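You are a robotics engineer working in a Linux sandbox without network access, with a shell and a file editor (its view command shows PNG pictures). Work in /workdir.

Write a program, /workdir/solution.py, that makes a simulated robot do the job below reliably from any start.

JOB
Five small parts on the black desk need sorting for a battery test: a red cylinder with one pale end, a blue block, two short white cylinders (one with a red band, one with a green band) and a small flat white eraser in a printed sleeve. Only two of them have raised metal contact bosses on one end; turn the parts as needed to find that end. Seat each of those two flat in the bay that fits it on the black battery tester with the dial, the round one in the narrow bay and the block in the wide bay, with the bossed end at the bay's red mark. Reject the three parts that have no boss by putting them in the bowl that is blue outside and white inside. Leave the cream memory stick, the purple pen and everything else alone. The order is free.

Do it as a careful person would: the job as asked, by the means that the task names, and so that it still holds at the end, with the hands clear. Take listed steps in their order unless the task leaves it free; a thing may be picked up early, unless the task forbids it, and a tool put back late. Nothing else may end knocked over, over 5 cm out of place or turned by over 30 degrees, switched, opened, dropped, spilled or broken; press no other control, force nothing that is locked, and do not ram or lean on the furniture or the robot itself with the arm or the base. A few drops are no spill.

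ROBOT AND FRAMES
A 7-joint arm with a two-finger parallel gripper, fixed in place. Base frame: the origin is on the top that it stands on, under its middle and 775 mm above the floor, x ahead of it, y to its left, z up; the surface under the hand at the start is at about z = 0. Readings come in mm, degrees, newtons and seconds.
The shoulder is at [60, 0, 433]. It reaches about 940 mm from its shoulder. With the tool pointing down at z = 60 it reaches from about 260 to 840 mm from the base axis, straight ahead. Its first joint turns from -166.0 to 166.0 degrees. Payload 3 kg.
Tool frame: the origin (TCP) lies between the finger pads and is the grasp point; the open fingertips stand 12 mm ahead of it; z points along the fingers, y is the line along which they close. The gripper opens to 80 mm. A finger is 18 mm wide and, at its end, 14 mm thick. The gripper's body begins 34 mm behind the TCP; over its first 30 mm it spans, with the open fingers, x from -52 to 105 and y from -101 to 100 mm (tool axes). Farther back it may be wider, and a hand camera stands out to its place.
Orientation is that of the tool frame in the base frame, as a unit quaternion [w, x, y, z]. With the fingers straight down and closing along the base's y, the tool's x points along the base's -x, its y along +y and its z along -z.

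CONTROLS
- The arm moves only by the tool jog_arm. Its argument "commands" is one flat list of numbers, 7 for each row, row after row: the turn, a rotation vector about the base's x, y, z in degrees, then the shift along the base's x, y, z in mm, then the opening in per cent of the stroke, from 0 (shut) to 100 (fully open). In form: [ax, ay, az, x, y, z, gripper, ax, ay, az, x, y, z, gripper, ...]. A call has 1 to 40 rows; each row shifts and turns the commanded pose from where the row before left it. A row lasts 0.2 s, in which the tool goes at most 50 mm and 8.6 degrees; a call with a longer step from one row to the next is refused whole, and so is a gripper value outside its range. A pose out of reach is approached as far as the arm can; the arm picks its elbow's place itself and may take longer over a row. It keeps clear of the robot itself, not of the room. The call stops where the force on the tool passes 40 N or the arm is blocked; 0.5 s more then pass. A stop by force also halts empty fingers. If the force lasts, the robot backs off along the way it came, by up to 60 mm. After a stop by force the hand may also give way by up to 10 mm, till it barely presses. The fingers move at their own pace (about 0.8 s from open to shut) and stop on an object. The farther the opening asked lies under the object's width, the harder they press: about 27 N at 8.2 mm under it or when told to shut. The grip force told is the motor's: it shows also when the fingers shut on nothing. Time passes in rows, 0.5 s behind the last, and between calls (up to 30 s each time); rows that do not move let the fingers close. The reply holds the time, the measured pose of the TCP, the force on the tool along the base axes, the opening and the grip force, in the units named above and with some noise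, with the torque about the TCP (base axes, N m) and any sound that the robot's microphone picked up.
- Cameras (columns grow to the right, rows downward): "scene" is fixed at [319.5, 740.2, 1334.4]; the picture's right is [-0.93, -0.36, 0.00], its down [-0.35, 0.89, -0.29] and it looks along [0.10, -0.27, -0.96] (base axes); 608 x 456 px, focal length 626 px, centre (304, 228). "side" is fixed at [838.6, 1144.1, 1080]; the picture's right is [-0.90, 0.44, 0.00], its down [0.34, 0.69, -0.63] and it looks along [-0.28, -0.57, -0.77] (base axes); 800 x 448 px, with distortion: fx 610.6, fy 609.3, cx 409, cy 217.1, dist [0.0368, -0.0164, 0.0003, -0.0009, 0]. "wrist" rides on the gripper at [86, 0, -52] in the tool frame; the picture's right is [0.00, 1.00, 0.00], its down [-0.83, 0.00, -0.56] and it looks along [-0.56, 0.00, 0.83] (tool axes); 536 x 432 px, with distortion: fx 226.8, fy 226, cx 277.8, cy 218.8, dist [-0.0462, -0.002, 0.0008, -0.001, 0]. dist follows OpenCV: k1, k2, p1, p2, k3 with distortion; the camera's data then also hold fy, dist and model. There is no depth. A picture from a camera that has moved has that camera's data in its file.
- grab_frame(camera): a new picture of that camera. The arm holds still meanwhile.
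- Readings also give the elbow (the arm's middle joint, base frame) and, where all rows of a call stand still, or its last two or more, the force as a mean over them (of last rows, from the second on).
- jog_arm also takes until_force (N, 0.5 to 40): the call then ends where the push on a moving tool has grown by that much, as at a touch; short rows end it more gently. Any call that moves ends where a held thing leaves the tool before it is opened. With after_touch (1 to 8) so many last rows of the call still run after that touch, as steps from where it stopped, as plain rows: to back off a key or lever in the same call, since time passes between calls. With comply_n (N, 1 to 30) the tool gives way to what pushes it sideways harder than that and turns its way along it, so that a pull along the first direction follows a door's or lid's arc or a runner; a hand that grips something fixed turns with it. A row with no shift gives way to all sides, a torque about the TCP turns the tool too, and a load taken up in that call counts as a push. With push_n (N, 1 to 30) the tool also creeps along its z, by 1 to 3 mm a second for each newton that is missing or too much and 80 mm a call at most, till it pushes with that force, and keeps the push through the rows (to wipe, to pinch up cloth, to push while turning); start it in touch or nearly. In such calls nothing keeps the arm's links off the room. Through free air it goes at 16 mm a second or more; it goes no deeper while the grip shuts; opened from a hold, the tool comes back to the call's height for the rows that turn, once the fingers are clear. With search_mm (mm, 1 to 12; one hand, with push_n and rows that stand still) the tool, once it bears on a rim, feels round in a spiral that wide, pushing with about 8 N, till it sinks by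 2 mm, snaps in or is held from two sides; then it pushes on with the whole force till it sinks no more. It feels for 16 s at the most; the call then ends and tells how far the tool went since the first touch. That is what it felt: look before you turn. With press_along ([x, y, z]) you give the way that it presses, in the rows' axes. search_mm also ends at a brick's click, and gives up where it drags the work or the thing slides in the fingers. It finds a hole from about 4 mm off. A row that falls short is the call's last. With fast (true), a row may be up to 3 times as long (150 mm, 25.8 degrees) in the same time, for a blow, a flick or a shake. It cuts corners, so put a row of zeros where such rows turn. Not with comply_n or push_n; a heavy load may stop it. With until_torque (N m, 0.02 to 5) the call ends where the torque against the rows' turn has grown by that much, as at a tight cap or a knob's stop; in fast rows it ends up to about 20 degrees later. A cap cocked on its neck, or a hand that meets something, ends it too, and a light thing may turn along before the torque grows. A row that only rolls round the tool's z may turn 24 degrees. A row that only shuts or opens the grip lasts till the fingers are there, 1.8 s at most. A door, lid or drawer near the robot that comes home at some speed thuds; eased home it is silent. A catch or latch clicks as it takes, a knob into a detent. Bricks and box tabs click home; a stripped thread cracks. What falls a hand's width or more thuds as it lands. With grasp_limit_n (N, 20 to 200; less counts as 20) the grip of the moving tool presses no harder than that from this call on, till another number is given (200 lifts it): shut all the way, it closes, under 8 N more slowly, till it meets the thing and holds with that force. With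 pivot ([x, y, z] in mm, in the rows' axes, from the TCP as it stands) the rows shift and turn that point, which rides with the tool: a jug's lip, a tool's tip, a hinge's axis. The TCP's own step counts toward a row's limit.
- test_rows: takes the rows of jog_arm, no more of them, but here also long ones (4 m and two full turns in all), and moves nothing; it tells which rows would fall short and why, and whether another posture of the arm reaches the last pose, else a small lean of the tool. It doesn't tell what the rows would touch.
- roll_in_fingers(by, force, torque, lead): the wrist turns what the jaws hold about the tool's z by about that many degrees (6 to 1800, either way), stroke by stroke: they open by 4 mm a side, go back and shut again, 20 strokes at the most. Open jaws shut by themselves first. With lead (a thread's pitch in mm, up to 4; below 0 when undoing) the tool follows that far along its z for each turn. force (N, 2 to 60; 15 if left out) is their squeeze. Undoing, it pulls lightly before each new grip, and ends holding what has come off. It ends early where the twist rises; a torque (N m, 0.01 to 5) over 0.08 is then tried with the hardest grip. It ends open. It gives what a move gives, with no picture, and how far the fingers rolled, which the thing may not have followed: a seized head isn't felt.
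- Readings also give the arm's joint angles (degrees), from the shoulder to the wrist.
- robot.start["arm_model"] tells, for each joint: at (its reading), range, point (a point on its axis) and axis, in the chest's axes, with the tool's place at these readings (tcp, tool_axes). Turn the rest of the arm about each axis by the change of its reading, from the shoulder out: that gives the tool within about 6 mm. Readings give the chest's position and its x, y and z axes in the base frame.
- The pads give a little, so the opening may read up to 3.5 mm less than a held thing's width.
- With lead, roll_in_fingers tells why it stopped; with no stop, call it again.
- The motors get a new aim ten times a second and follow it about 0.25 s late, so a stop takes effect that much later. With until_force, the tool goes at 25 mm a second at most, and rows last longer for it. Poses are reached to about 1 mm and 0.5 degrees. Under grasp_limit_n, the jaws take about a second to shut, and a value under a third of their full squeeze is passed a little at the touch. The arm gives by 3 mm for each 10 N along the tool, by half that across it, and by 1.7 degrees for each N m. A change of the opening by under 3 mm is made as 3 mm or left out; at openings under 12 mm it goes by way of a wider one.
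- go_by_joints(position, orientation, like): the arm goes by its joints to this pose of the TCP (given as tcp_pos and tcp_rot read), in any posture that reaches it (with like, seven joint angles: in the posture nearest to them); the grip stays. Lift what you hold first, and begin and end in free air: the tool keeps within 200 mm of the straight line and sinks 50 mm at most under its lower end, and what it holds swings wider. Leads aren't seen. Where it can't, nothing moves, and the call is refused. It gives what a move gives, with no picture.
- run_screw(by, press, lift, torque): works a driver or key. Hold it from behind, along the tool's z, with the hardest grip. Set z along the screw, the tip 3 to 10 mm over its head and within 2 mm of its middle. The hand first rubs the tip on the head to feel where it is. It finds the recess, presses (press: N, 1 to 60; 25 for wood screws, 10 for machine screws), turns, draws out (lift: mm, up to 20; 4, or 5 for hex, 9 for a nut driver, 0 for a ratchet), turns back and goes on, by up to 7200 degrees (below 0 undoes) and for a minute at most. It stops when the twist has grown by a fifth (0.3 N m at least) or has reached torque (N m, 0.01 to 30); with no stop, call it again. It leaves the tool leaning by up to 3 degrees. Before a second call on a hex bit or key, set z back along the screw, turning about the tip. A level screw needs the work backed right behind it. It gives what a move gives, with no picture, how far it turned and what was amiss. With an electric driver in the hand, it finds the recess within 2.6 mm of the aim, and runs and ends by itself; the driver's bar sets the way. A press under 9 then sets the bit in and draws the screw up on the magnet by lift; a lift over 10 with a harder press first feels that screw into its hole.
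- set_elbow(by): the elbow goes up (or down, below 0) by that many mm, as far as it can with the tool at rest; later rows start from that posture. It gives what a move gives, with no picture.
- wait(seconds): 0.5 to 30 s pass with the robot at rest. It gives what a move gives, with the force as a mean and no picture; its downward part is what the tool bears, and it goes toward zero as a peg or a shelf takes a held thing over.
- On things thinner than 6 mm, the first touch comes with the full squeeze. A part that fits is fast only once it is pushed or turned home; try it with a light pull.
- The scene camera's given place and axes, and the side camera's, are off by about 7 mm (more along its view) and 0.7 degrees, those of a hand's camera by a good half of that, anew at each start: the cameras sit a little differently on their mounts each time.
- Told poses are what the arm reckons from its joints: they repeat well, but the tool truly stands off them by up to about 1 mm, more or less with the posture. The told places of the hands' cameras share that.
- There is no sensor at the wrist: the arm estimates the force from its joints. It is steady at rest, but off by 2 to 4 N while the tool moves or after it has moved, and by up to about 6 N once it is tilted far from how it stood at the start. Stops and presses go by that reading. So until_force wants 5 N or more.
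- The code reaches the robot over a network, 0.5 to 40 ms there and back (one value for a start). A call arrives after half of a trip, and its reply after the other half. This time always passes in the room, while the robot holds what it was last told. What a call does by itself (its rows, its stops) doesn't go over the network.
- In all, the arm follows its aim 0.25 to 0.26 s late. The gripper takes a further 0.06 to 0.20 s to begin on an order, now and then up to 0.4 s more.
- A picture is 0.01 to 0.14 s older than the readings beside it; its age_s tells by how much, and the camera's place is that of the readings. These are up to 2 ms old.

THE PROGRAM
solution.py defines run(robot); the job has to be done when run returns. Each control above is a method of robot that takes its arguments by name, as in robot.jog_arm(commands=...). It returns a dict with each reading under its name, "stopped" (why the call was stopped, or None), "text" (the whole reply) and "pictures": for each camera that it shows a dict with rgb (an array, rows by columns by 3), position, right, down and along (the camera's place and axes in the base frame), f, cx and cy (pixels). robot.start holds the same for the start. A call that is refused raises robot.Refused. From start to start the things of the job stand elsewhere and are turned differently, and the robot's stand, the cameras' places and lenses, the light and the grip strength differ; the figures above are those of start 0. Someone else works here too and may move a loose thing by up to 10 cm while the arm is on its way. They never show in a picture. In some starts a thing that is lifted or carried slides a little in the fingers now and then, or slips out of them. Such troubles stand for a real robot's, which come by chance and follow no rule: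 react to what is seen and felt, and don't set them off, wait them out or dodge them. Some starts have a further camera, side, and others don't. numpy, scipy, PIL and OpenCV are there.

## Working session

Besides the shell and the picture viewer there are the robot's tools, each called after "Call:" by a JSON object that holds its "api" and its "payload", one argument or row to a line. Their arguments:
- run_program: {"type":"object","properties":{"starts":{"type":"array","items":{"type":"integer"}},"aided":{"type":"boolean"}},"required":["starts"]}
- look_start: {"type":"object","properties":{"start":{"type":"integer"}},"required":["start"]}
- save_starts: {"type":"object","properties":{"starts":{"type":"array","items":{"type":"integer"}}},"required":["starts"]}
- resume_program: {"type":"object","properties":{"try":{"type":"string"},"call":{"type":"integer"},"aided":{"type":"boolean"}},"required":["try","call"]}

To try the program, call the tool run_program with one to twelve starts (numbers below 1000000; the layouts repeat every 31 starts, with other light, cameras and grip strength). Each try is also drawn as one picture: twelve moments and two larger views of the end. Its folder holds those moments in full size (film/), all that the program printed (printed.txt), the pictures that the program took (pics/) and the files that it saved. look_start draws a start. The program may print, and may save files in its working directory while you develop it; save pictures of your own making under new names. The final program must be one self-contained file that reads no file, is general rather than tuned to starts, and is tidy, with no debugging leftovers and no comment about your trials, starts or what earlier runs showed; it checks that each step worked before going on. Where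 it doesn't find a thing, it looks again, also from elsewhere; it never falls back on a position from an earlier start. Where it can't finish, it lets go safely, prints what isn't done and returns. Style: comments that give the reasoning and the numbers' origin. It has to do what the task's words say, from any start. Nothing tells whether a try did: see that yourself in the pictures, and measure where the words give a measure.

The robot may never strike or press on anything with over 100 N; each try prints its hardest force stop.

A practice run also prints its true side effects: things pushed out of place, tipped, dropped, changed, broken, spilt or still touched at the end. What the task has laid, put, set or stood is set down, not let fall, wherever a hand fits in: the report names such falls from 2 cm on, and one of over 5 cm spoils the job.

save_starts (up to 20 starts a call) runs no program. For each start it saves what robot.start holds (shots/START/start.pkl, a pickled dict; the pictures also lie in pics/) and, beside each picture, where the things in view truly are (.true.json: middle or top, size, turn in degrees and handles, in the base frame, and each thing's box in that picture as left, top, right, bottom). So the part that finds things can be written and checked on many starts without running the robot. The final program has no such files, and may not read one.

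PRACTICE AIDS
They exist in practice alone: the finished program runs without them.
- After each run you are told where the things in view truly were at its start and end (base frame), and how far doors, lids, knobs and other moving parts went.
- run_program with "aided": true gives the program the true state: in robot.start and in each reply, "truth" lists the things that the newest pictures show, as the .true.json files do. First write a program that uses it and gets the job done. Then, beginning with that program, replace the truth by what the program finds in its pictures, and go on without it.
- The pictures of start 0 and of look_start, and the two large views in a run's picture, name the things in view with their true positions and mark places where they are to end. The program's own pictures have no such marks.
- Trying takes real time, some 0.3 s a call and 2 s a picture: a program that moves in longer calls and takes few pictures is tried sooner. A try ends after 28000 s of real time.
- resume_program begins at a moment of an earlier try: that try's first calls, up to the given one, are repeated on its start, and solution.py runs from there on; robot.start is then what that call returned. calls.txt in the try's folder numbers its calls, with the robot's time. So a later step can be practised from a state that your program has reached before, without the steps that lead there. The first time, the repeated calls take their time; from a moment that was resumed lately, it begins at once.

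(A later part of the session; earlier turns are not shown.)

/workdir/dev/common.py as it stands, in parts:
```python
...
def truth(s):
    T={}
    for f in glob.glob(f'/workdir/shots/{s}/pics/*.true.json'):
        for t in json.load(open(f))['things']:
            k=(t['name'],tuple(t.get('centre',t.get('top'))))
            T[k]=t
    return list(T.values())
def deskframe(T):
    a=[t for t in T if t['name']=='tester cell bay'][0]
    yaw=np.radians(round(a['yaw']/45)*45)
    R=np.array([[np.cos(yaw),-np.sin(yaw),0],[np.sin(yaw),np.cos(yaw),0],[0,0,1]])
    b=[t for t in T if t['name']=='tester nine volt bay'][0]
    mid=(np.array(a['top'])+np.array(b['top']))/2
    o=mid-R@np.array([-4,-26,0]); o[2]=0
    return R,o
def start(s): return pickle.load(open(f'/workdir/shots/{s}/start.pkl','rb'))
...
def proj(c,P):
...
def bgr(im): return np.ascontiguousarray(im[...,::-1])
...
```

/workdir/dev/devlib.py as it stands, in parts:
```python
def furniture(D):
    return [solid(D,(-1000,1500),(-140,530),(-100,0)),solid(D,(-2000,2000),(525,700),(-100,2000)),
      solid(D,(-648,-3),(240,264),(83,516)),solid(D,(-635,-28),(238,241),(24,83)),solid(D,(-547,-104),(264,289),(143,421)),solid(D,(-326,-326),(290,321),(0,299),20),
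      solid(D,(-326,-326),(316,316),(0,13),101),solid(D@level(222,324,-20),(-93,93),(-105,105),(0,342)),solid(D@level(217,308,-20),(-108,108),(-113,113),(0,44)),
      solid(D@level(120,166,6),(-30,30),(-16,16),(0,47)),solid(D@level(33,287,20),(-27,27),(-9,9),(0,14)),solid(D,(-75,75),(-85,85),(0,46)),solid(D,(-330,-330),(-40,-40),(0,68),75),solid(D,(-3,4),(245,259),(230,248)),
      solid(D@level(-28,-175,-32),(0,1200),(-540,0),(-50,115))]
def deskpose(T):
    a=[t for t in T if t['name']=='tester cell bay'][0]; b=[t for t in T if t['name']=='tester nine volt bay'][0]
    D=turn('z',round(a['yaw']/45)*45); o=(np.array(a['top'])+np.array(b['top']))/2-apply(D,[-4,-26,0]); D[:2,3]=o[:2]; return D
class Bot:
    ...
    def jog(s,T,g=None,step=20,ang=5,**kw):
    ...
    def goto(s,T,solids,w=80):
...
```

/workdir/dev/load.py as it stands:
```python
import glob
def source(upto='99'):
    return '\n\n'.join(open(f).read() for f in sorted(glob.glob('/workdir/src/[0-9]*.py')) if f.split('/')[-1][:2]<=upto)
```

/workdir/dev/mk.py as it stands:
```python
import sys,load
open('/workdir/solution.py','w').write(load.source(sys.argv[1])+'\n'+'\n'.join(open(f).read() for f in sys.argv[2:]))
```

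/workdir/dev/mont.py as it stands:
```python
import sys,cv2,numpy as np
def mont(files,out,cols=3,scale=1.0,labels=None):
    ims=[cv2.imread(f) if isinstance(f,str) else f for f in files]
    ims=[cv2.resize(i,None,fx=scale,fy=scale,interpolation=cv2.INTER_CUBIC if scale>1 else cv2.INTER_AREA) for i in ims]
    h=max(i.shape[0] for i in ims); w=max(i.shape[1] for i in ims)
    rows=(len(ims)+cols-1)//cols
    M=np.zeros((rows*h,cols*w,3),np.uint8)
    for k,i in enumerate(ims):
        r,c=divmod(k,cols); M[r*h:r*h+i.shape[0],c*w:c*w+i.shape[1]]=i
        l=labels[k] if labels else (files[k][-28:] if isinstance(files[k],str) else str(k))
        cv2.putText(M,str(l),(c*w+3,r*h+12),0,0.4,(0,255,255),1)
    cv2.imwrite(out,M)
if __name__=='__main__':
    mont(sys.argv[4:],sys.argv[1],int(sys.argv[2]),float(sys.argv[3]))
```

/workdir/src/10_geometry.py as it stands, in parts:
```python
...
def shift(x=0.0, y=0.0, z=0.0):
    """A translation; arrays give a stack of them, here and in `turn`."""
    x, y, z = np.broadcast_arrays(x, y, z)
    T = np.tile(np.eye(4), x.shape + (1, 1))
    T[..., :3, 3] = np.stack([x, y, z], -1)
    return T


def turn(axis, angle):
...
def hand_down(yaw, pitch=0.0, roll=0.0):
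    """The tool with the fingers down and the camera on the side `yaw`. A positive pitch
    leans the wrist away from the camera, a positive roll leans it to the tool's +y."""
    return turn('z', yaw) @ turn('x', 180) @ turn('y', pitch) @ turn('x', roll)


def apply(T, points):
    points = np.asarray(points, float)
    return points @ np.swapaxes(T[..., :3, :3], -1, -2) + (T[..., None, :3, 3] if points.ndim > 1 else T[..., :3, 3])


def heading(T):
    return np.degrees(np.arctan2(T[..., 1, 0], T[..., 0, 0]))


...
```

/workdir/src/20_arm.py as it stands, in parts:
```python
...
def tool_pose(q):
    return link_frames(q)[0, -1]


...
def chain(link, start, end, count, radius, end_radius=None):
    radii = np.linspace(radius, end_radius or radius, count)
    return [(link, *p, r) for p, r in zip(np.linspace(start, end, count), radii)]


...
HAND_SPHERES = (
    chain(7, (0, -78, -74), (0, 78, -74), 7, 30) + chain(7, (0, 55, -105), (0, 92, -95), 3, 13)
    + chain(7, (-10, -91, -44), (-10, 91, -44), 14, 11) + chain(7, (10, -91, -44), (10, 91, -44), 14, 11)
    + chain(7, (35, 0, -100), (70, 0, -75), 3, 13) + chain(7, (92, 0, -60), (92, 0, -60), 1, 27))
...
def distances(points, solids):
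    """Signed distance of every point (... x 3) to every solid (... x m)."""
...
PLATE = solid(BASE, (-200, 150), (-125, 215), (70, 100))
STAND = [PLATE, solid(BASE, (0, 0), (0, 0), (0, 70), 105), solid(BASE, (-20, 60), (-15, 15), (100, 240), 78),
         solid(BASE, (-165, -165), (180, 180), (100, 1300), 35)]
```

View /tmp/a.png

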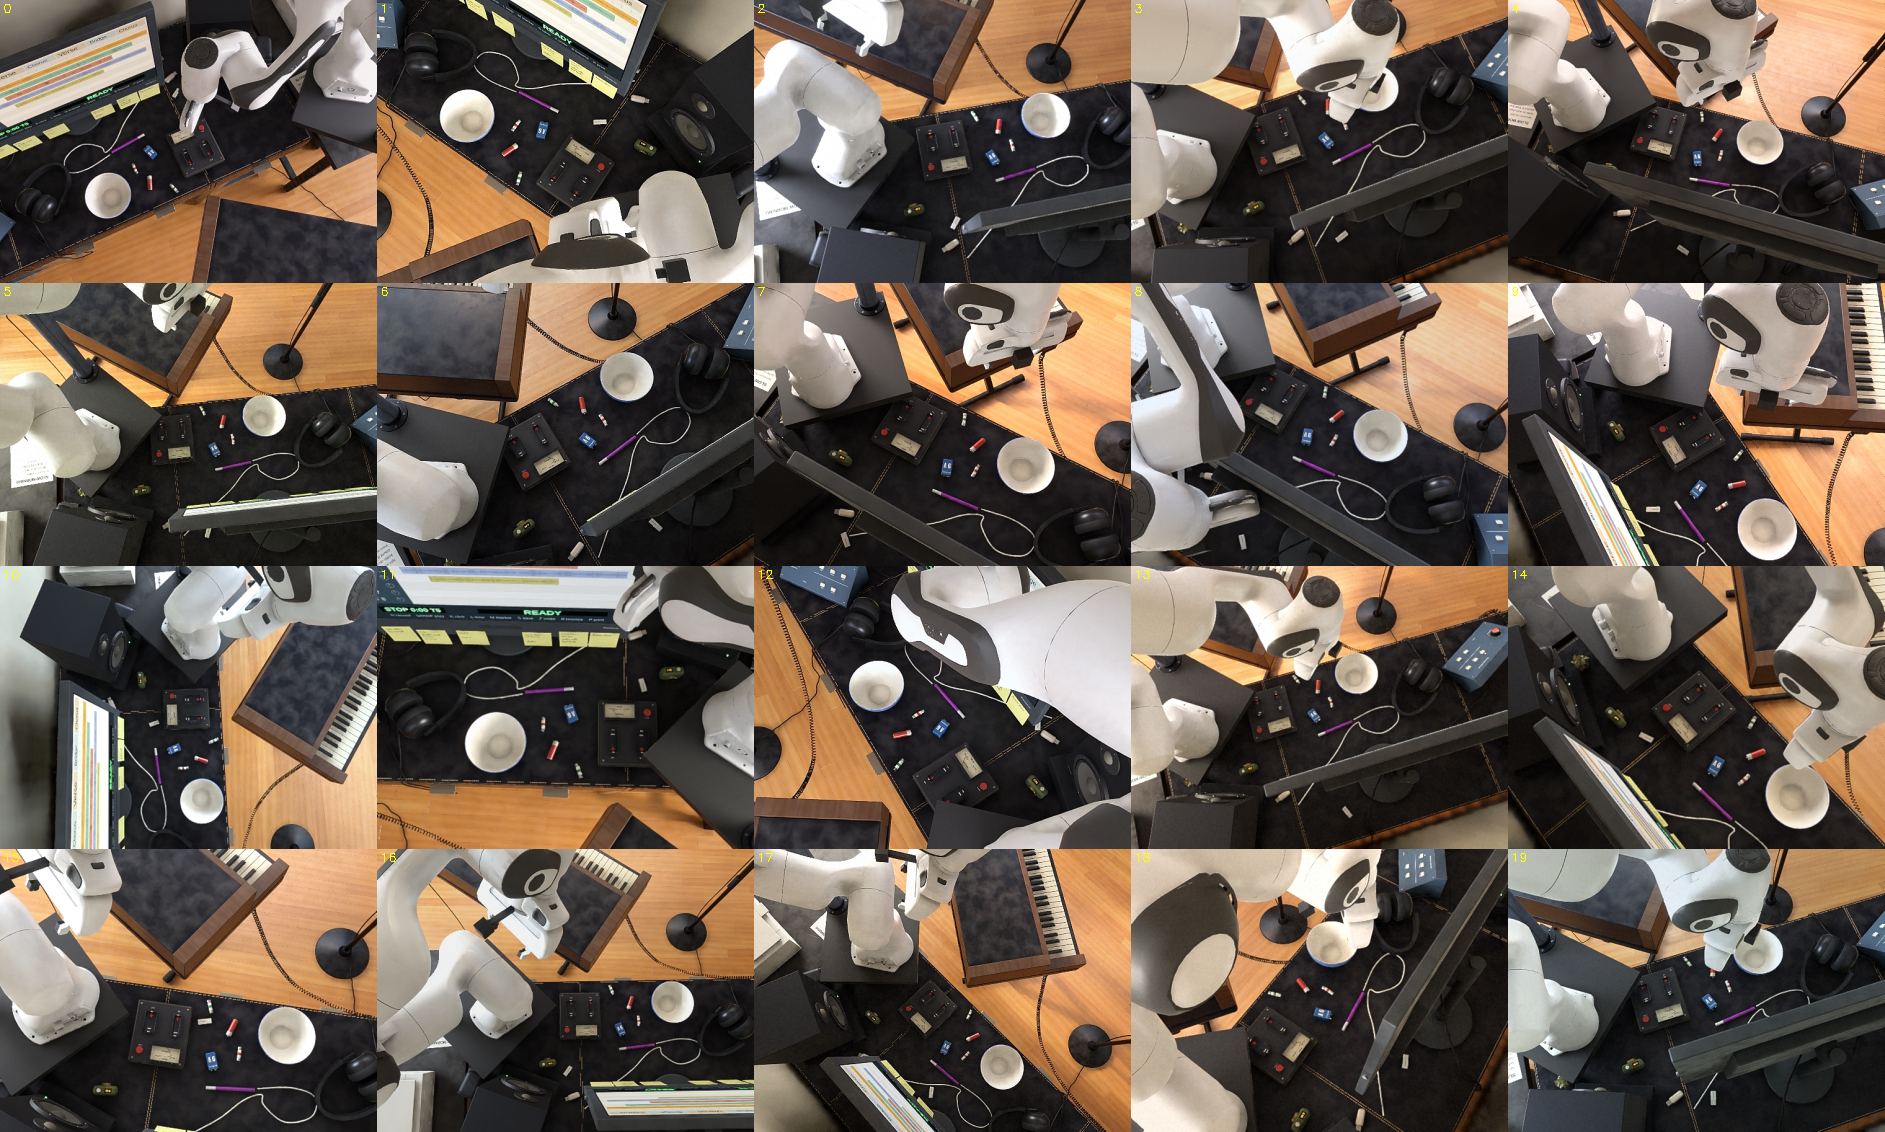

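```bash
cd /workdir/dev; cat e2.py; python3 -c "
from common import *
T=truth(11); R,o=deskframe(T); y=np.degrees(np.arctan2(R[1,0],R[0,0]))
for t in T: print(t, (R.T@(np.array(t.get('centre',t.get('top')))-o)).round(), (t.get('yaw',0)-y)%360)
"; head -c 1500 /workdir/runs/004_start13/printed.txt
```

```text
def run(robot):
    b=Bot(robot); D=deskpose(robot.start['truth']); S=furniture(D)+STAND
    CAM=shift(86,0,-52)@turn('y',-34.2)
    def view(at,yaw,lean,dist):
        T=D@shift(*at)@hand_down(yaw,lean)@shift(z=-dist)@inv(CAM)
        if b.goto(T,S): b.look()
    for a in [((-4,-26,37),170,-10,200),((-4,-26,37),90,-15,150),((-4,-26,37),-120,-15,160),
              ((-114,-54,4),180,-20,135),((-114,-54,4),100,-30,150),((-148,52,9),20,-20,135),((-148,52,9),100,-40,150),((-191,-47,7),-20,-20,135),((-191,-47,7),70,-45,150),((-330,-40,30),0,0,200),((-330,-40,30),-30,-50,220),((-330,-40,30),100,-40,220)]:
        try: view(*a)
        except robot.Refused as e: print('refused',a,e)
{'name': 'aa cell', 'centre': [314.0, 353.0, 7.0], 'size': [14.0, 14.0, 49.0], 'yaw': 25.0, 'tilt': 90, 'foot_top_z': [0.0, 14.0], 'box': [274, 282, 293, 313]} [-191.  -47.    7.] 160.0
{'name': 'tester cell bay', 'top': [222.0, 231.0, 37.0], 'size': [16.0, 54.0], 'yaw': -135.0} [-40. -26.  37.] 0.0
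{'name': 'nine volt battery', 'centre': [354.0, 252.0, 9.0], 'size': [26.0, 17.0, 48.0], 'yaw': 65.0, 'tilt': 90, 'foot_top_z': [0.0, 17.0], 'box': [301, 222, 324, 254]} [-148.   52.    9.] 200.0
{'name': 'tester nine volt bay', 'top': [171.0, 180.0, 37.0], 'size': [29.0, 52.0], 'yaw': -135.0} [ 32. -26.  37.] 0.0
{'name': 'cartridge fuse', 'centre': [382.0, 325.0, 5.0], 'size': [10.0, 10.0, 38.0], 'yaw': -135.0, 'tilt': 90, 'foot_top_z': [-2.0, 11.0], 'box': [264, 244, 271, 268]} [-220.   21.    5.] 0.0
{'name': 'cereal bowl', 'centre': [417.0, 446.0, 34.0], 'size': [150.0, 148.0, 68.0], 'yaw': -135.0, 'tilt': 0, 'foot_top_z': [0.0, 68.0], 'box': [142, 236, 241, 333]} [-330.  -40.   34.] 0.0
{'name': 'cartridge fuse', 'centre': [230.0, 340.0, 5.0], 'size': [10.0, 10.0, 38.0], 'yaw': -115.0, 'tilt': 90, 'foot_top_z': [-2.0, 11.0], 'box': [319, 318, 332, 343]} [-123.  -97.    5.] 20.0
{'name': 'eraser', 'centre': [278.0, 55.0, 4.0], 'size': [37.0, 13.0, 7.0], 'yaw': -30.0, 'tilt': 0, 'foot_top_z': [0.0, 7.0], 'box': [421, 181, 435, 204]} [ 45. 138.   4.] 105.0
{'name': 'computer power button', 'centre': [390.0, 6.0, 239.0], 'handles': [[388.0, 4.0, 239.0]], 'moves': 'slides', 'axis': [0.71, 0.71, 0.0], 'now': -0.0, 'shut_open': [0.0, 3.0]} [  0. 252. 239.] 135.0
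{'name': 'sticky note', 'centre': [428.0, 62.0, 69.0], 'size': [74.0, 74.0, 0.0], 'yaw': -135.0, 'tilt': 90, 'foot_top_z': [31.0, 107.0], 'box': [341, 107, 391, 131]} [-66. 239.  69.] 0.0
{'name': 'right speaker', 'centre': [284.0, -202.0, 193.0], 'size': [186.0, 210.0, 298.0], 'yaw': -155.0, 'tilt': 0, 'foot_top_z': [44.0, 342.0], 'box': [465, 101, 587, 151]} [222. 324. 193.] 340.0
{'name': 'sticky note', 'centre': [484.0, 118.0, 70.0], 'size': [74.0, 74.0, 0.0], 'yaw': -135.0, 'tilt': 90, 'foot_top_z': [32.0, 108.0], 'box': [294, 106, 341, 130]} [-145.  239.   70.] 0.0
{'name': 'camera record button', 'centre': [239.0, -31.0, 45.0], 'handles': [[239.0, -31.0, 47.0]], 'moves': 'slides', 'axis': [0.0, 0.0, -1.0], 'now': -0.0, 'shut_open': [0.0, 3.0], 'box': [483, 164, 490, 170]} [133. 171.  45.] 135.0
{'name': 'battery tester button', 'centre': [215.0, 113.0, 38.0], 'handles': [[215.0, 113.0, 41.0]], 'moves': 'slides', 'axis': [0.0, 0.0, -1.0], 'now': -0.0, 'shut_open': [0.0, 3.0], 'box': [430, 231, 441, 242]} [48. 52. 38.] 135.0
{'name': 'pocket camera', 'centre': [244.0, -18.0, 21.0], 'size': [60.0, 31.0, 42.0], 'yaw': -129.0, 'tilt': 0, 'foot_top_z': [0.0, 42.0], 'box': [455, 162, 495, 186]} [120. 166.  21.] 6.0
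{'name': 'memory stick', 'centre': [392.0, -42.0, 7.0], 'size': [53.0, 18.0, 14.0], 'yaw': -115.0, 'tilt': 0, 'foot_top_z': [0.0, 14.0], 'box': [405, 103, 435, 119]} [ 33. 287.   7.] 20.0
jog [314.6 369.2 306.6] -> [314.7, 369.2, 306.5] dq [ 0.  0.  0.  0.  0. -0.  0.] [-0.1, 0.0, 0.1] 0.0 None []
goal [  71.   30.  -13.  144. -157.  -29.   -9.] clear 87.0
joints [ 61.  12.  -6. 145. -80.   5.  26.] err [-2.4  0.1  2.4 -0.1 -0.3  0.5  0.1] [-0.1  0.  -1.2] travel 402 t 4.7 None
joints [  71.   30.  -13.  144. -157.  -29.   -9.] err [ 0.1 -0.1 -0.5  0.2  0.5  0.1 -0.9] [ 0.3 -0.1  0.2] travel 398 t 2.5 None
would fall short: row 4, 5, 6, 7, 8 (row 4: the arm would meet the robot's body; short by 4.0 mm and 0.0 degrees; no clear posture reaches the last pose from here)
jog [135. 200.  95.] -> [134.9, 199.1, 118.4] dq [ 4.4 -4.  -4.6  2.2  1.4 -2.8 -1.4] [0.1, 1.3, 2.4] 0.0 None []
clock: 11.9
tcp_pos: [134.9, 199.1, 118.4]
tcp_rot: [0.066, 0.91, 0.377, -0.16]
wrist_force: [0.1, 1.3, 2.4]
wrist_torque: [-0.1, -0.02, -0.03]
width: 0.0
grip_force: 23.3
joint angles: [71.7, 32.6, -14.6, 143.5, -152.6, -27.2, -13.9]
elbow: [154.0, 219.1, 655.9]
joints allow a turn about the tool's z of: [0.0, 0.0]
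chest position: [-0.1, 0.1, 432.8]
chest axes: [[1.0, 0.0, 0.0], [0.0, 1.0, 0.0], [0.0, 0.0, 1.0]]
jog [135. 200. 135.] -> [134.8, 200.6, 135.8] dq [ 0.1 -0.2  0.   0.1  0.   0.1  0.1] [0.4, 0.3, 0.9] 0.0 None []
jog [134.8 200.6 135.8] -> [134.8, 200.6, 135.5] dq [ 0.   0.1  0.  -0.   0.1  0.   0. ] [0.6, 0.1, 0.8] 79.5 None []
goal [ 49. -19. -53. 131. -24.  70. -36.] clear 24.0
joints [  67.    7.  -26.  129. -104.   10.  -17.] err [-2.5 -0.1  2.4 -0.  -0.1  0.  -0.3] [ 
```

```bash
cd /workdir/dev; cat > e3.py <<'E'
import re
def run(robot):
    b=Bot(robot)
    def probe(R,z,g):
        T=shift(100,400,z)@R
        rv=np.degrees(Rotation.from_matrix(T[:3,:3]@b.T[:3,:3].T).as_rotvec())
        r=robot.test_rows(commands=[float(v) for v in [*rv,*(T[:3,3]-b.T[:3,3]),g]+[0,0,0,0,-200,0,g]])
        m=re.search(r'row (\d+): ([^;]*); short by ([\d.]+)',r['text'])
        return (round(200+float(m.group(3))-215,1),m.group(1),m.group(2)[-12:]) if m else r['text'][:40]
    b.jog(shift(300,400,330)@hand_down(180),0)
    for yaw in (180,90,0,-90):
        b.jog(shift(300,400,330)@hand_down(yaw))
        print('yaw',yaw)
        for tz in (10,0,-10,-20,-25,-30,-33,-36,-40,-45,-50,-60,-70,-90):
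            print('  ',tz,probe(hand_down(yaw),100+tz,0))
E
python3 mk.py 30 devlib.py e3.py
```

```text
(no output)
```

Call:
{"api": "run_program", "payload": {
  "starts": [0]
}}

```text
start 0: the program ran to its end; ended at 16 s after 61 calls; force stops 0; side effects: none; picture: runs/007_start0/film.png
truly, at the start (base frame, mm): aa cell middle [526.0, 565.0, 7.0], turned 25.0 degrees; tester cell bay top [434.0, 443.0, 37.0], turned -135.0 degrees; nine volt battery middle [566.0, 464.0, 9.0], turned 65.0 degrees; tester nine volt bay top [383.0, 392.0, 37.0], turned -135.0 degrees; cartridge fuse middle [595.0, 537.0, 5.0], turned -135.0 degrees; cereal bowl middle [629.0, 658.0, 34.0], turned -135.0 degrees; cartridge fuse middle [442.0, 553.0, 5.0], turned -115.0 degrees; eraser middle [562.0, 221.0, 4.0], turned -99.0 degrees; battery tester button middle [427.0, 325.0, 38.0], slid to -0.0 (shut 0.0, open 3.0); battery tester middle [424.0, 396.0, 23.0], turned -135.0 degrees; camera record button middle [451.0, 182.0, 45.0], slid to -0.0 (shut 0.0, open 3.0); sticky note middle [641.0, 274.0, 69.0], turned -135.0 degrees; pocket camera middle [456.0, 194.0, 21.0], turned -129.0 degrees; sticky note middle [696.0, 330.0, 70.0], turned -135.0 degrees; right speaker middle [496.0, 10.0, 193.0], turned -155.0 degrees; pen middle [653.0, 460.0, 5.0], turned -129.0 degrees
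truly, at the end (base frame, mm): aa cell middle [526.0, 565.0, 7.0], turned 25.0 degrees; tester cell bay top [434.0, 443.0, 37.0], turned -135.0 degrees; nine volt battery middle [566.0, 464.0, 9.0], turned 65.0 degrees; tester nine volt bay top [383.0, 392.0, 37.0], turned -135.0 degrees; cartridge fuse middle [595.0, 537.0, 5.0], turned -135.0 degrees; cereal bowl middle [629.0, 658.0, 34.0], turned -135.0 degrees; cartridge fuse middle [442.0, 553.0, 5.0], turned -115.0 degrees; eraser middle [562.0, 221.0, 4.0], turned -99.0 degrees; battery tester button middle [427.0, 325.0, 38.0], slid to -0.0 (shut 0.0, open 3.0); battery tester middle [424.0, 396.0, 23.0], turned -135.0 degrees; pocket camera middle [456.0, 194.0, 21.0], turned -129.0 degrees; sticky note middle [641.0, 274.0, 69.0], turned -135.0 degrees; right desk drawer middle [296.0, 235.0, -87.0], slid to 0.0 (shut 0.0, open 312.0)
truly, parts that move: battery tester button slides from 0 (shut) to 3 (open) mm: -0 at the start, -0 to -0 on the way, -0 at the end; camera record button slides from 0 (shut) to 3 (open) mm: -0 at the start, -0 to -0 on the way, -0 at the end; right desk drawer slides from 0 (shut) to 312 (open) mm: 0 at the start, 0 to 0 on the way, 0 at the end
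s body")
   -25 (26.0, '2', "robot's body")
   -30 (26.0, '2', "robot's body")
   -33 (95.0, '2', "robot's body")
   -36 (98.0, '2', "robot's body")
   -40 (101.0, '2', "robot's body")
   -45 (103.0, '2', "robot's body")
   -50 (103.0, '2', "robot's body")
   -60 (103.0, '2', "robot's body")
   -70 (103.0, '2', "robot's body")
   -90 (103.0, '2', "robot's body")
jog [300. 400. 330.] -> [299.6, 400.5, 329.7] dq [ 1.7  4.6 -1.1  0.5 -4.5 -2.5  0. ] [-0.7, 0.0, 0.2] 0.0 None ["out of reach, approached as far as the arm can: row 18 (row 18: the arm would meet the robot's body; short by 0.0 mm and 3.0 degrees)"]
yaw 90
   10 (280.0, '1', "robot's body")
   0 (287.0, '1', "robot's body")
   -10 (294.0, '1', "robot's body")
   -20 (302.0, '1', "robot's body")
   -25 (306.0, '1', "robot's body")
   -30 (310.0, '1', "robot's body")
   -33 (312.0, '1', "robot's body")
   -36 (314.0, '1', "robot's body")
   -40 (318.0, '1', "robot's body")
   -45 (322.0, '1', "robot's body")
   -50 (326.0, '1', "robot's body")
   -60 (333.0, '1', "robot's body")
   -70 (341.0, '1', "robot's body")
   -90 (357.0, '1', "robot's body")
jog [300. 400. 330.] -> [299.9, 400.3, 329.9] dq [ 18.8  70.2   7.7   3.1 -50.1 -57.5  -0.1] [-0.6, -0.1, 0.4] 0.0 None ["out of reach, approached as far as the arm can: row 1 (row 1: the arm would meet the robot's body; short by 0.0 mm and 5.0 degrees)"]
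yaw 0
   10 (282.0, '1', "robot's body")
   0 (290.0, '1', "robot's body")
   -10 (297.0, '1', "robot's body")
   -20 (305.0, '1', "robot's body")
   -25 (309.0, '1', "robot's body")
   -30 (313.0, '1', "robot's body")
   -33 (315.0, '1', "robot's body")
   -36 (318.0, '1', "robot's body")
   -40 (321.0, '1', "robot's body")
   -45 (325.0, '1', "robot's body")
   -50 (329.0, '1', "robot's body")
   -60 (337.0, '1', "robot's body")
   -70 (345.0, '1', "robot's body")
   -90 (362.0, '1', "robot's body")
jog [300. 400. 330.] -> [300.1, 400.2, 329.9] dq [ 0.7  0.2 -0.8  0.  -0.3 -0.  -0.1] [-1.0, 0.5, -0.2] 0.0 None []
yaw -90
   10 (11.0, '2', "robot's body")
   0 (11.0, '2', "robot's body")
   -10 (13.0, '2', "robot's body")
   -20 (13.0, '2', "robot's body")
   -25 (13.0, '2', "robot's body")
   -30 (13.0, '2', "robot's body")
   -33 (18.0, '2', "robot's body")
   -36 (20.0, '2', "robot's body")
   -40 (21.0, '2', "robot's body")
   -45 (21.0, '2', "robot's body")
   -50 (99.0, '2', "robot's body")
   -60 (106.0, '2', "robot's body")
   -70 (111.0, '2', "robot's body")
   -90 (111.0, '2', "robot's body")
```

```bash
cd /workdir/dev; head -16 ../runs/007_start0/printed.txt; python3 - <<'E'
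s=open('e3.py').read()
s=s.replace("b.jog(shift(300,400,330)@hand_down(180),0)","S=furniture(deskpose(robot.start['truth']))+STAND; b.jog(b.T,0)")
s=s.replace("for yaw in (180,90,0,-90):","for yaw in (90,0):").replace("b.jog(shift(300,400,330)@hand_down(yaw))","b.goto(shift(150,420,250)@hand_down(yaw),S)")
s=s.replace("-70,-90)","-70,-80,-90,-110,-130)")
open('e3.py','w').write(s)
E
python3 mk.py 30 devlib.py e3.py
```

```text
jog [300. 400. 330.] -> [300.4, 399.8, 329.7] dq [-0.9  0.   0.9  0.  -0.  -0.1  0.1] [1.3, -0.6, -0.6] 0.0 None []
jog [300. 400. 330.] -> [300.6, 399.9, 329.8] dq [-0.   0.  -0.  -0.1 -0.1  0.   0. ] [1.3, -0.6, -0.7] 0.0 None []
yaw 180
   10 (24.0, '2', 'he shoulder)')
   0 (21.0, '2', "robot's body")
   -10 (20.0, '2', "robot's body")
   -20 (25.0, '2', "robot's body")
   -25 (26.0, '2', "robot's body")
   -30 (26.0, '2', "robot's body")
   -33 (95.0, '2', "robot's body")
   -36 (98.0, '2', "robot's body")
   -40 (101.0, '2', "robot's body")
   -45 (103.0, '2', "robot's body")
   -50 (103.0, '2', "robot's body")
   -60 (103.0, '2', "robot's body")
   -70 (103.0, '2', "robot's body")
```

Call:
{"api": "run_program", "payload": {
  "starts": [0]
}}

```text
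start 0: the program crashed; ended at 0 s after 0 calls; force stops 0; side effects: none; picture: runs/008_start0/film.png
truly, at the start (base frame, mm): aa cell middle [526.0, 565.0, 7.0], turned 25.0 degrees; tester cell bay top [434.0, 443.0, 37.0], turned -135.0 degrees; nine volt battery middle [566.0, 464.0, 9.0], turned 65.0 degrees; tester nine volt bay top [383.0, 392.0, 37.0], turned -135.0 degrees; cartridge fuse middle [595.0, 537.0, 5.0], turned -135.0 degrees; cereal bowl middle [629.0, 658.0, 34.0], turned -135.0 degrees; cartridge fuse middle [442.0, 553.0, 5.0], turned -115.0 degrees; eraser middle [562.0, 221.0, 4.0], turned -99.0 degrees; battery tester button middle [427.0, 325.0, 38.0], slid to -0.0 (shut 0.0, open 3.0); battery tester middle [424.0, 396.0, 23.0], turned -135.0 degrees; camera record button middle [451.0, 182.0, 45.0], slid to -0.0 (shut 0.0, open 3.0); sticky note middle [641.0, 274.0, 69.0], turned -135.0 degrees; pocket camera middle [456.0, 194.0, 21.0], turned -129.0 degrees; sticky note middle [696.0, 330.0, 70.0], turned -135.0 degrees; right speaker middle [496.0, 10.0, 193.0], turned -155.0 degrees; pen middle [653.0, 460.0, 5.0], turned -129.0 degrees
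truly, at the end (base frame, mm): aa cell middle [526.0, 565.0, 7.0], turned 25.0 degrees; tester cell bay top [434.0, 443.0, 37.0], turned -135.0 degrees; nine volt battery middle [566.0, 464.0, 9.0], turned 65.0 degrees; tester nine volt bay top [383.0, 392.0, 37.0], turned -135.0 degrees; cartridge fuse middle [595.0, 537.0, 5.0], turned -135.0 degrees; cereal bowl middle [629.0, 658.0, 34.0], turned -135.0 degrees; cartridge fuse middle [442.0, 553.0, 5.0], turned -115.0 degrees; eraser middle [562.0, 221.0, 4.0], turned -99.0 degrees; battery tester button middle [427.0, 325.0, 38.0], slid to -0.0 (shut 0.0, open 3.0); battery tester middle [424.0, 396.0, 23.0], turned -135.0 degrees; camera record button middle [451.0, 182.0, 45.0], slid to -0.0 (shut 0.0, open 3.0); sticky note middle [641.0, 274.0, 69.0], turned -135.0 degrees; pocket camera middle [456.0, 194.0, 21.0], turned -129.0 degrees; sticky note middle [696.0, 330.0, 70.0], turned -135.0 degrees; right speaker middle [496.0, 10.0, 193.0], turned -155.0 degrees; pen middle [653.0, 460.0, 5.0], turned -129.0 degrees
truly, parts that move: battery tester button slides from 0 (shut) to 3 (open) mm: -0 at the start, -0 to -0 on the way, -0 at the end; camera record button slides from 0 (shut) to 3 (open) mm: -0 at the start, -0 to -0 on the way, -0 at the end
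Traceback (most recent call last):
  File "solution.py", line 408, in run
    S=furniture(deskpose(robot.start['truth']))+STAND; b.jog(b.T,0)
                         ~~~~~~~~~~~^^^^^^^^^
KeyError: 'truth'
```

Call:
{"api": "run_program", "payload": {
  "starts": [0],
  "aided": true
}}

```text
start 0: the program ran to its end; ended at 12 s after 37 calls; force stops 0; side effects: none; picture: runs/009_start0/film.png
truly, at the start (base frame, mm): aa cell middle [526.0, 565.0, 7.0], turned 25.0 degrees; tester cell bay top [434.0, 443.0, 37.0], turned -135.0 degrees; nine volt battery middle [566.0, 464.0, 9.0], turned 65.0 degrees; tester nine volt bay top [383.0, 392.0, 37.0], turned -135.0 degrees; cartridge fuse middle [595.0, 537.0, 5.0], turned -135.0 degrees; cereal bowl middle [629.0, 658.0, 34.0], turned -135.0 degrees; cartridge fuse middle [442.0, 553.0, 5.0], turned -115.0 degrees; eraser middle [562.0, 221.0, 4.0], turned -99.0 degrees; battery tester button middle [427.0, 325.0, 38.0], slid to -0.0 (shut 0.0, open 3.0); battery tester middle [424.0, 396.0, 23.0], turned -135.0 degrees; camera record button middle [451.0, 182.0, 45.0], slid to -0.0 (shut 0.0, open 3.0); sticky note middle [641.0, 274.0, 69.0], turned -135.0 degrees; pocket camera middle [456.0, 194.0, 21.0], turned -129.0 degrees; sticky note middle [696.0, 330.0, 70.0], turned -135.0 degrees; right speaker middle [496.0, 10.0, 193.0], turned -155.0 degrees; pen middle [653.0, 460.0, 5.0], turned -129.0 degrees
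truly, at the end (base frame, mm): aa cell middle [526.0, 565.0, 7.0], turned 25.0 degrees; tester cell bay top [434.0, 443.0, 37.0], turned -135.0 degrees; nine volt battery middle [566.0, 464.0, 9.0], turned 65.0 degrees; tester nine volt bay top [383.0, 392.0, 37.0], turned -135.0 degrees; cartridge fuse middle [595.0, 537.0, 5.0], turned -135.0 degrees; cereal bowl middle [629.0, 658.0, 34.0], turned -135.0 degrees; cartridge fuse middle [442.0, 553.0, 5.0], turned -115.0 degrees; eraser middle [562.0, 221.0, 4.0], turned -99.0 degrees; battery tester middle [424.0, 396.0, 23.0], turned -135.0 degrees; battery tester button middle [427.0, 325.0, 38.0], slid to -0.0 (shut 0.0, open 3.0); right desk drawer middle [296.0, 235.0, -87.0], slid to 0.0 (shut 0.0, open 312.0); crumpled note middle [304.0, 72.0, 22.0], turned -115.0 degrees; pocket camera middle [456.0, 194.0, 21.0], turned -129.0 degrees; piano tone knob middle [-12.0, 793.0, 65.0], turned to 135.0 degrees (shut 0.0, open 270.0)
truly, parts that move: battery tester button slides from 0 (shut) to 3 (open) mm: -0 at the start, -0 to -0 on the way, -0 at the end; camera record button slides from 0 (shut) to 3 (open) mm: -0 at the start, -0 to -0 on the way, -0 at the end; right desk drawer slides from 0 (shut) to 312 (open) mm: 0 at the start, 0 to 0 on the way, 0 at the end; piano tone knob turns from 0 (shut) to 270 (open) degrees: 135 at the start, 135 to 135 on the way, 135 at the end
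jog [431.9 356.1 330.8] -> [432.0, 355.9, 330.7] dq [-0.   0.  -0.   0.  -0.1  0.   0. ] [0.0, 0.0, 0.0] 0.0 None []
goal [  55.   -1.   23.  151.    0.   30. -192.] clear 111.0
yaw 90
   10 (24.0, '2', "robot's body")
   0 (21.0, '2', "robot's body")
   -10 (17.0, '2', "robot's body")
   -20 (14.0, '2', "robot's body")
   -25 (14.0, '2', "robot's body")
   -30 (14.0, '2', "robot's body")
   -33 (19.0, '2', "robot's body")
   -36 (20.0, '2', "robot's body")
   -40 (21.0, '2', "robot's body")
   -45 (55.0, '2', "robot's body")
   -50 (55.0, '2', "robot's body")
   -60 (55.0, '2', "robot's body")
   -70 (55.0, '2', "robot's body")
   -80 (55.0, '2', "robot's body")
   -90 (55.0, '2', "robot's body")
   -110 (55.0, '2', "robot's body")
   -130 (48.0, '2', "robot's body")
goal [  53.   -1.   25.  151.    0.   30. -102.] clear 110.0
yaw 0
   10 (24.0, '2', "robot's body")
   0 (21.0, '2', "robot's body")
   -10 (20.0, '2', "robot's body")
   -20 (25.0, '2', "robot's body")
   -25 (26.0, '2', "robot's body")
   -30 (26.0, '2', "robot's body")
   -33 (95.0, '2', "robot's body")
   -36 (98.0, '2', "robot's body")
   -40 (101.0, '2', "robot's body")
   -45 (103.0, '2', "robot's body")
   -50 (103.0, '2', "robot's body")
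   -60 (104.0, '2', "robot's body")
   -70 (104.0, '2', "robot's body")
   -80 (105.0, '2', "robot's body")
   -90 (106.0, '2', "robot's body")
   -110 (106.0, '2', "robot's body")
   -130 (106.0, '2', "robot's body")
```

```bash
cd /workdir/dev; cat > v2.py <<'E'
from common import *
import load; exec(load.source('30'))
ims=[];L=[]
for s in range(40):
    st=start(s); T=tool_pose(np.array(st['joint angles']))
    for n in ('scene','side'):
        c=st['pictures'][n]; p=apply(T,[0,0,-60]); v=np.array(c['position'])-p; d=norm(v); v=T[:3,:3].T@v/d
        uv=proj(c,p)[0]
        if not np.isfinite(uv).all() or not(60<uv[0]<c['rgb'].shape[1]-60 and 50<uv[1]<c['rgb'].shape[0]-50): continue
        if v[0]<0.1:
            r=150*c['f']/d; M=np.array([[1,0,r-uv[0]],[0,1,r-uv[1]]])*300/(2*r)
            im=cv2.warpAffine(bgr(c['rgb']),M,(300,300),flags=cv2.INTER_CUBIC)
            for P in ([-52,0,-50],[-52,0,-90],[105,0,-55]):
                a=M@np.r_[proj(c,apply(T,P))[0],1]; cv2.circle(im,tuple(a.astype(int)),2,(0,0,255),-1)
            ims.append((v[0]+abs(v[2]),im,f'{s}{n}{v.round(1)}'))
ims.sort(key=lambda a:a[0]); ims=ims[:10]
mont([i[1] for i in ims],'/tmp/a.png',5,1,[i[2] for i in ims])
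E
python3 v2.py
```

```text
(no output)
```

View /tmp/a.png

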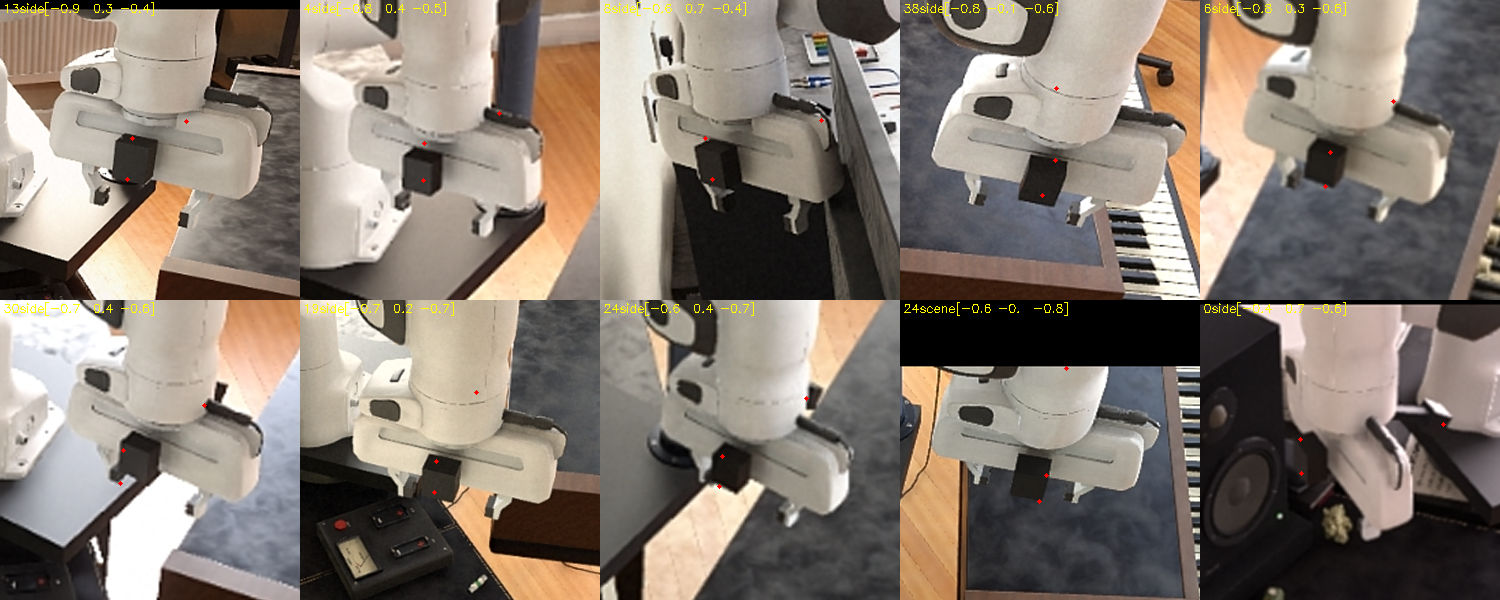

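```bash
cd /workdir/dev; cat > e3.py <<'E'
import re,pickle
def run(robot):
    b=Bot(robot); out=[]
    def probe(R,z,g):
        T=shift(130,420,z)@R
        rv=np.degrees(Rotation.from_matrix(T[:3,:3]@b.T[:3,:3].T).as_rotvec())
        r=robot.test_rows(commands=[float(v) for v in [*rv,*(T[:3,3]-b.T[:3,3]),g]+[0,0,0,0,-220,0,g]])
        m=re.search(r'row (\d+): ([^;]*); short by ([\d.]+) mm and ([\d.]+)',r['text'])
        if m and m.group(1)=='2' and 'body' in m.group(2): out.append((shift(130,200+float(m.group(3)),z)@R,float(m.group(4)),b.q))
    S=furniture(deskpose(robot.start['truth']))+STAND; b.jog(b.T,0)
    for yaw in (180,90,0,-90):
        b.goto(shift(150,420,250)@hand_down(yaw),S)
        for k in range(70):
            R=turn('x',b.rng.uniform(-35,0))@turn('y',b.rng.uniform(-30,30))@hand_down(yaw+b.rng.uniform(-45,45))
            probe(R,100+b.rng.uniform(-90,0),0)
    pickle.dump(out,open('probe.pkl','wb')); print(len(out))
E
python3 mk.py 30 devlib.py e3.py
```

```text
(no output)
```

Call:
{"api": "run_program", "payload": {
  "starts": [0],
  "aided": true
}}

```text
start 0: the program ran to its end; ended at 18 s after 285 calls; force stops 0; side effects: none; picture: runs/010_start0/film.png
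truly, at the start (base frame, mm): aa cell middle [526.0, 565.0, 7.0], turned 25.0 degrees; tester cell bay top [434.0, 443.0, 37.0], turned -135.0 degrees; nine volt battery middle [566.0, 464.0, 9.0], turned 65.0 degrees; tester nine volt bay top [383.0, 392.0, 37.0], turned -135.0 degrees; cartridge fuse middle [595.0, 537.0, 5.0], turned -135.0 degrees; cereal bowl middle [629.0, 658.0, 34.0], turned -135.0 degrees; cartridge fuse middle [442.0, 553.0, 5.0], turned -115.0 degrees; eraser middle [562.0, 221.0, 4.0], turned -99.0 degrees; battery tester button middle [427.0, 325.0, 38.0], slid to -0.0 (shut 0.0, open 3.0); battery tester middle [424.0, 396.0, 23.0], turned -135.0 degrees; camera record button middle [451.0, 182.0, 45.0], slid to -0.0 (shut 0.0, open 3.0); sticky note middle [641.0, 274.0, 69.0], turned -135.0 degrees; pocket camera middle [456.0, 194.0, 21.0], turned -129.0 degrees; sticky note middle [696.0, 330.0, 70.0], turned -135.0 degrees; right speaker middle [496.0, 10.0, 193.0], turned -155.0 degrees; pen middle [653.0, 460.0, 5.0], turned -129.0 degrees
truly, at the end (base frame, mm): aa cell middle [526.0, 565.0, 7.0], turned 25.0 degrees; tester cell bay top [434.0, 443.0, 37.0], turned -135.0 degrees; nine volt battery middle [566.0, 464.0, 9.0], turned 65.0 degrees; tester nine volt bay top [383.0, 392.0, 37.0], turned -135.0 degrees; cartridge fuse middle [595.0, 537.0, 5.0], turned -135.0 degrees; cereal bowl middle [629.0, 658.0, 34.0], turned -135.0 degrees; cartridge fuse middle [442.0, 553.0, 5.0], turned -115.0 degrees; eraser middle [562.0, 221.0, 4.0], turned -99.0 degrees; battery tester middle [424.0, 396.0, 23.0], turned -135.0 degrees; battery tester button middle [427.0, 325.0, 38.0], slid to -0.0 (shut 0.0, open 3.0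); right desk drawer middle [296.0, 235.0, -87.0], slid to 0.0 (shut 0.0, open 312.0); crumpled note middle [304.0, 72.0, 22.0], turned -115.0 degrees; pocket camera middle [456.0, 194.0, 21.0], turned -129.0 degrees; piano tone knob middle [-12.0, 793.0, 65.0], turned to 135.0 degrees (shut 0.0, open 270.0)
truly, parts that move: battery tester button slides from 0 (shut) to 3 (open) mm: -0 at the start, -0 to -0 on the way, -0 at the end; camera record button slides from 0 (shut) to 3 (open) mm: -0 at the start, -0 to -0 on the way, -0 at the end; right desk drawer slides from 0 (shut) to 312 (open) mm: 0 at the start, 0 to 0 on the way, 0 at the end; piano tone knob turns from 0 (shut) to 270 (open) degrees: 135 at the start, 135 to 135 on the way, 135 at the end
jog [431.9 356.1 330.8] -> [432.0, 355.9, 330.7] dq [-0.   0.  -0.   0.  -0.1  0.   0. ] [0.0, 0.0, 0.0] 0.0 None []
goal [ 54.  -1.  24. 151.   0.  30.  78.] clear 111.0
goal [  62.   -1.   16.  151.    0.   30. -192.] clear 111.0
goal [  58.   -1.   20.  151.    0.   30. -102.] clear 111.0
goal [ 56.  -1.  21. 151.   0.  30. -12.] clear 111.0
277
```

```bash
cd /workdir/dev; find ../runs/010_start0 -name '*.pkl'; cat > v3.py <<'E'
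from common import *
import load; exec(load.source('30'))
out=pickle.load(open(glob.glob('/workdir/runs/010_start0/**/probe.pkl',recursive=True)[0],'rb'))
P=np.array([o[0] for o in out])
def pts(cx,cy,cz,n=14):
    g=np.linspace(-1,1,n); a=np.array(np.meshgrid(g,g,g)).reshape(3,-1).T; a=a[np.abs(a).max(1)>.999]
    return a*[np.ptp(cx)/2,np.ptp(cy)/2,np.ptp(cz)/2]+[np.mean(cx),np.mean(cy),np.mean(cz)]
H=np.array(HAND_SPHERES+chain(7,(-35,0,-68),(-35,0,-68),1,1))
def gaps(H,plate): return distances(apply(P,H[:,1:4]),[plate])[...,0]-H[:,4]
g=gaps(H,PLATE)
for T,gg,o in sorted(zip(P,g,out),key=lambda a:heading(a[0])):
    k=gg.argmin(); d=T[:3,:3].T@[0,-1,0]; e=apply(inv(T),[130,215,100])
    print(round(heading(T)),d.round(1),H[k,1:].round(),gg[k].round(1),o[1]) if abs(gg[k]-2)>3.5 else None
E
python3 v3.py | awk 'NR%2==0' | head -70
```

```text
../runs/010_start0/probe.pkl
-173 [ 0.1 -0.8  0.5] [-10. -35. -44.  11.] 11.8 0.0
-168 [ 0.2 -0.8  0.5] [ 10. -49. -44.  11.] -1.8 0.0
-165 [ 0.3 -0.8  0.5] [ 92.   0. -60.  27.] 22.2 0.0
-154 [ 0.4 -0.8  0.4] [ 92.   0. -60.  27.] 9.1 0.0
-149 [ 0.5 -0.7  0.6] [ 92.   0. -60.  27.] -9.0 0.0
-149 [ 0.5 -0.8  0.2] [-10. -35. -44.  11.] 29.2 0.0
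-146 [ 0.6 -0.8  0.1] [ 92.   0. -60.  27.] -8.3 0.0
-143 [ 0.6 -0.8  0.2] [ 92.   0. -60.  27.] 15.4 0.0
-135 [ 0.6 -0.7  0.4] [ 10. -35. -44.  11.] 16.1 0.0
-133 [ 0.7 -0.6  0.4] [ 92.   0. -60.  27.] -8.6 0.0
-129 [ 0.7 -0.6  0.3] [ 92.   0. -60.  27.] -9.0 0.0
-120 [ 0.9 -0.4  0.3] [ 92.   0. -60.  27.] -12.2 0.0
-115 [ 0.9 -0.3  0.3] [ 92.   0. -60.  27.] -9.9 0.0
-111 [ 0.9 -0.3  0.1] [ 92.   0. -60.  27.] 14.4 0.0
-107 [ 0.9 -0.4  0.2] [ 92.   0. -60.  27.] -4.0 0.0
-106 [ 0.9 -0.3  0.2] [ 10. -21. -44.  11.] 13.7 0.0
-102 [ 0.8 -0.1  0.5] [ 10. -21. -44.  11.] 22.0 0.0
-99 [0.9 0.1 0.5] [ 10.  91. -44.  11.] 12.9 0.0
-95 [ 1.  -0.1  0. ] [ 92.   0. -60.  27.] -8.2 0.0
-94 [ 0.9 -0.2  0.4] [ 10. -21. -44.  11.] 11.3 0.0
-89 [ 0.9 -0.1  0.5] [ 10. -21. -44.  11.] 30.6 0.0
-88 [0.9 0.1 0.3] [ 92.   0. -60.  27.] -6.8 0.0
-85 [1.  0.1 0. ] [ 92.   0. -60.  27.] -10.1 0.0
-81 [ 0.9 -0.   0.5] [ 10.  -7. -44.  11.] 24.9 0.0
-69 [0.9 0.3 0.1] [ 92.   0. -60.  27.] -8.5 0.0
-67 [0.9 0.4 0.1] [ 92.   0. -60.  27.] -12.3 0.0
-60 [0.8 0.3 0.5] [ 10.  35. -44.  11.] 8.1 0.0
-51 [0.7 0.7 0.2] [ 92.   0. -60.  27.] -5.5 0.0
-31 [0.5 0.9 0.1] [-10.  35. -44.  11.] 34.0 0.0
-25 [0.4 0.9 0.1] [ 10.   7. -44.  11.] 33.9 0.0
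-18 [0.3 0.9 0.4] [-10.  35. -44.  11.] 14.9 0.0
-14 [0.2 0.8 0.5] [ 10.  21. -44.  11.] 27.3 0.0
-11 [0.2 0.8 0.6] [ 10.  21. -44.  11.] 27.8 0.0
-8 [0.1 0.8 0.6] [-10.  35. -44.  11.] 12.2 0.0
-6 [0.1 1.  0.2] [-10.  21. -44.  11.] 14.9 0.0
-4 [0.1 0.8 0.5] [-10.  35. -44.  11.] 24.5 0.0
-1 [0. 1. 0.] [ 10.  21. -44.  11.] 28.1 0.0
16 [-0.3  0.9  0.4] [-10.  21. -44.  11.] 20.0 0.0
18 [-0.3  0.9  0.3] [ 10.  35. -44.  11.] 21.7 0.0
21 [-0.3  0.8  0.5] [-10.  35. -44.  11.] -3.5 0.0
22 [-0.4  0.9  0.3] [-10.  21. -44.  11.] 39.0 0.0
30 [-0.5  0.8  0.3] [-10.  49. -44.  11.] -3.9 0.0
33 [-0.4  0.8  0.4] [-10.  35. -44.  11.] 8.0 0.0
39 [-0.6  0.8  0.1] [-10.  21. -44.  11.] 14.8 0.0
45 [-0.7  0.7  0.1] [  0.  78. -74.  30.] -13.1 0.0
48 [-0.7  0.7  0.1] [-10.  35. -44.  11.] -2.1 0.0
50 [-0.7  0.7  0.3] [-10.  35. -44.  11.] 14.2 0.0
53 [-0.8  0.6  0.1] [-10.  49. -44.  11.] 7.7 0.0
58 [-0.8  0.5  0.1] [-10.   7. -44.  11.] 28.3 0.0
62 [-0.9  0.4  0.3] [-10.  -7. -44.  11.] 35.2 0.0
69 [-0.8  0.4  0.3] [-10.  21. -44.  11.] 27.8 0.0
70 [-0.9  0.3  0.3] [-10.  35. -44.  11.] 26.5 0.0
71 [-0.9  0.3  0.3] [-10.  21. -44.  11.] 25.3 0.0
71 [-0.9  0.   0.5] [-10.  49. -44.  11.] 26.7 0.0
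74 [-0.9  0.1  0.4] [-10.  35. -44.  11.] 28.2 0.0
75 [-1.   0.2  0.2] [-10.  21. -44.  11.] 12.6 0.0
77 [-0.9  0.2  0.3] [-10.  21. -44.  11.] 18.1 0.0
80 [-0.8  0.2  0.5] [-10.  21. -44.  11.] 22.8 0.0
84 [-0.9 -0.   0.4] [-10. -91. -44.  11.] 9.7 0.0
95 [-1.   0.   0.3] [-35.   0. -68.   1.] 29.7 0.0
102 [-0.9 -0.2  0.3] [-10. -91. -44.  11.] 14.8 0.0
104 [-1.  -0.3  0. ] [  0. -78. -74.  30.] 7.6 0.0
107 [-1.  -0.3  0. ] [-10. -21. -44.  11.] 26.0 0.0
109 [-0.9 -0.2  0.3] [-10. -91. -44.  11.] 13.6 0.0
115 [-0.9 -0.4  0.1] [-10.  -7. -44.  11.] 22.4 0.0
116 [-0.8 -0.5  0.3] [ 10. -91. -44.  11.] 6.7 0.0
124 [-0.7 -0.5  0.5] [ 10. -91. -44.  11.] 5.9 0.0
132 [-0.7 -0.6  0.3] [-10.  -7. -44.  11.] 31.7 0.0
141 [-0.6 -0.6  0.5] [-10.  -7. -44.  11.] 40.9 0.0
142 [-0.6 -0.8  0.1] [-10. -21. -44.  11.] 8.5 0.0
```

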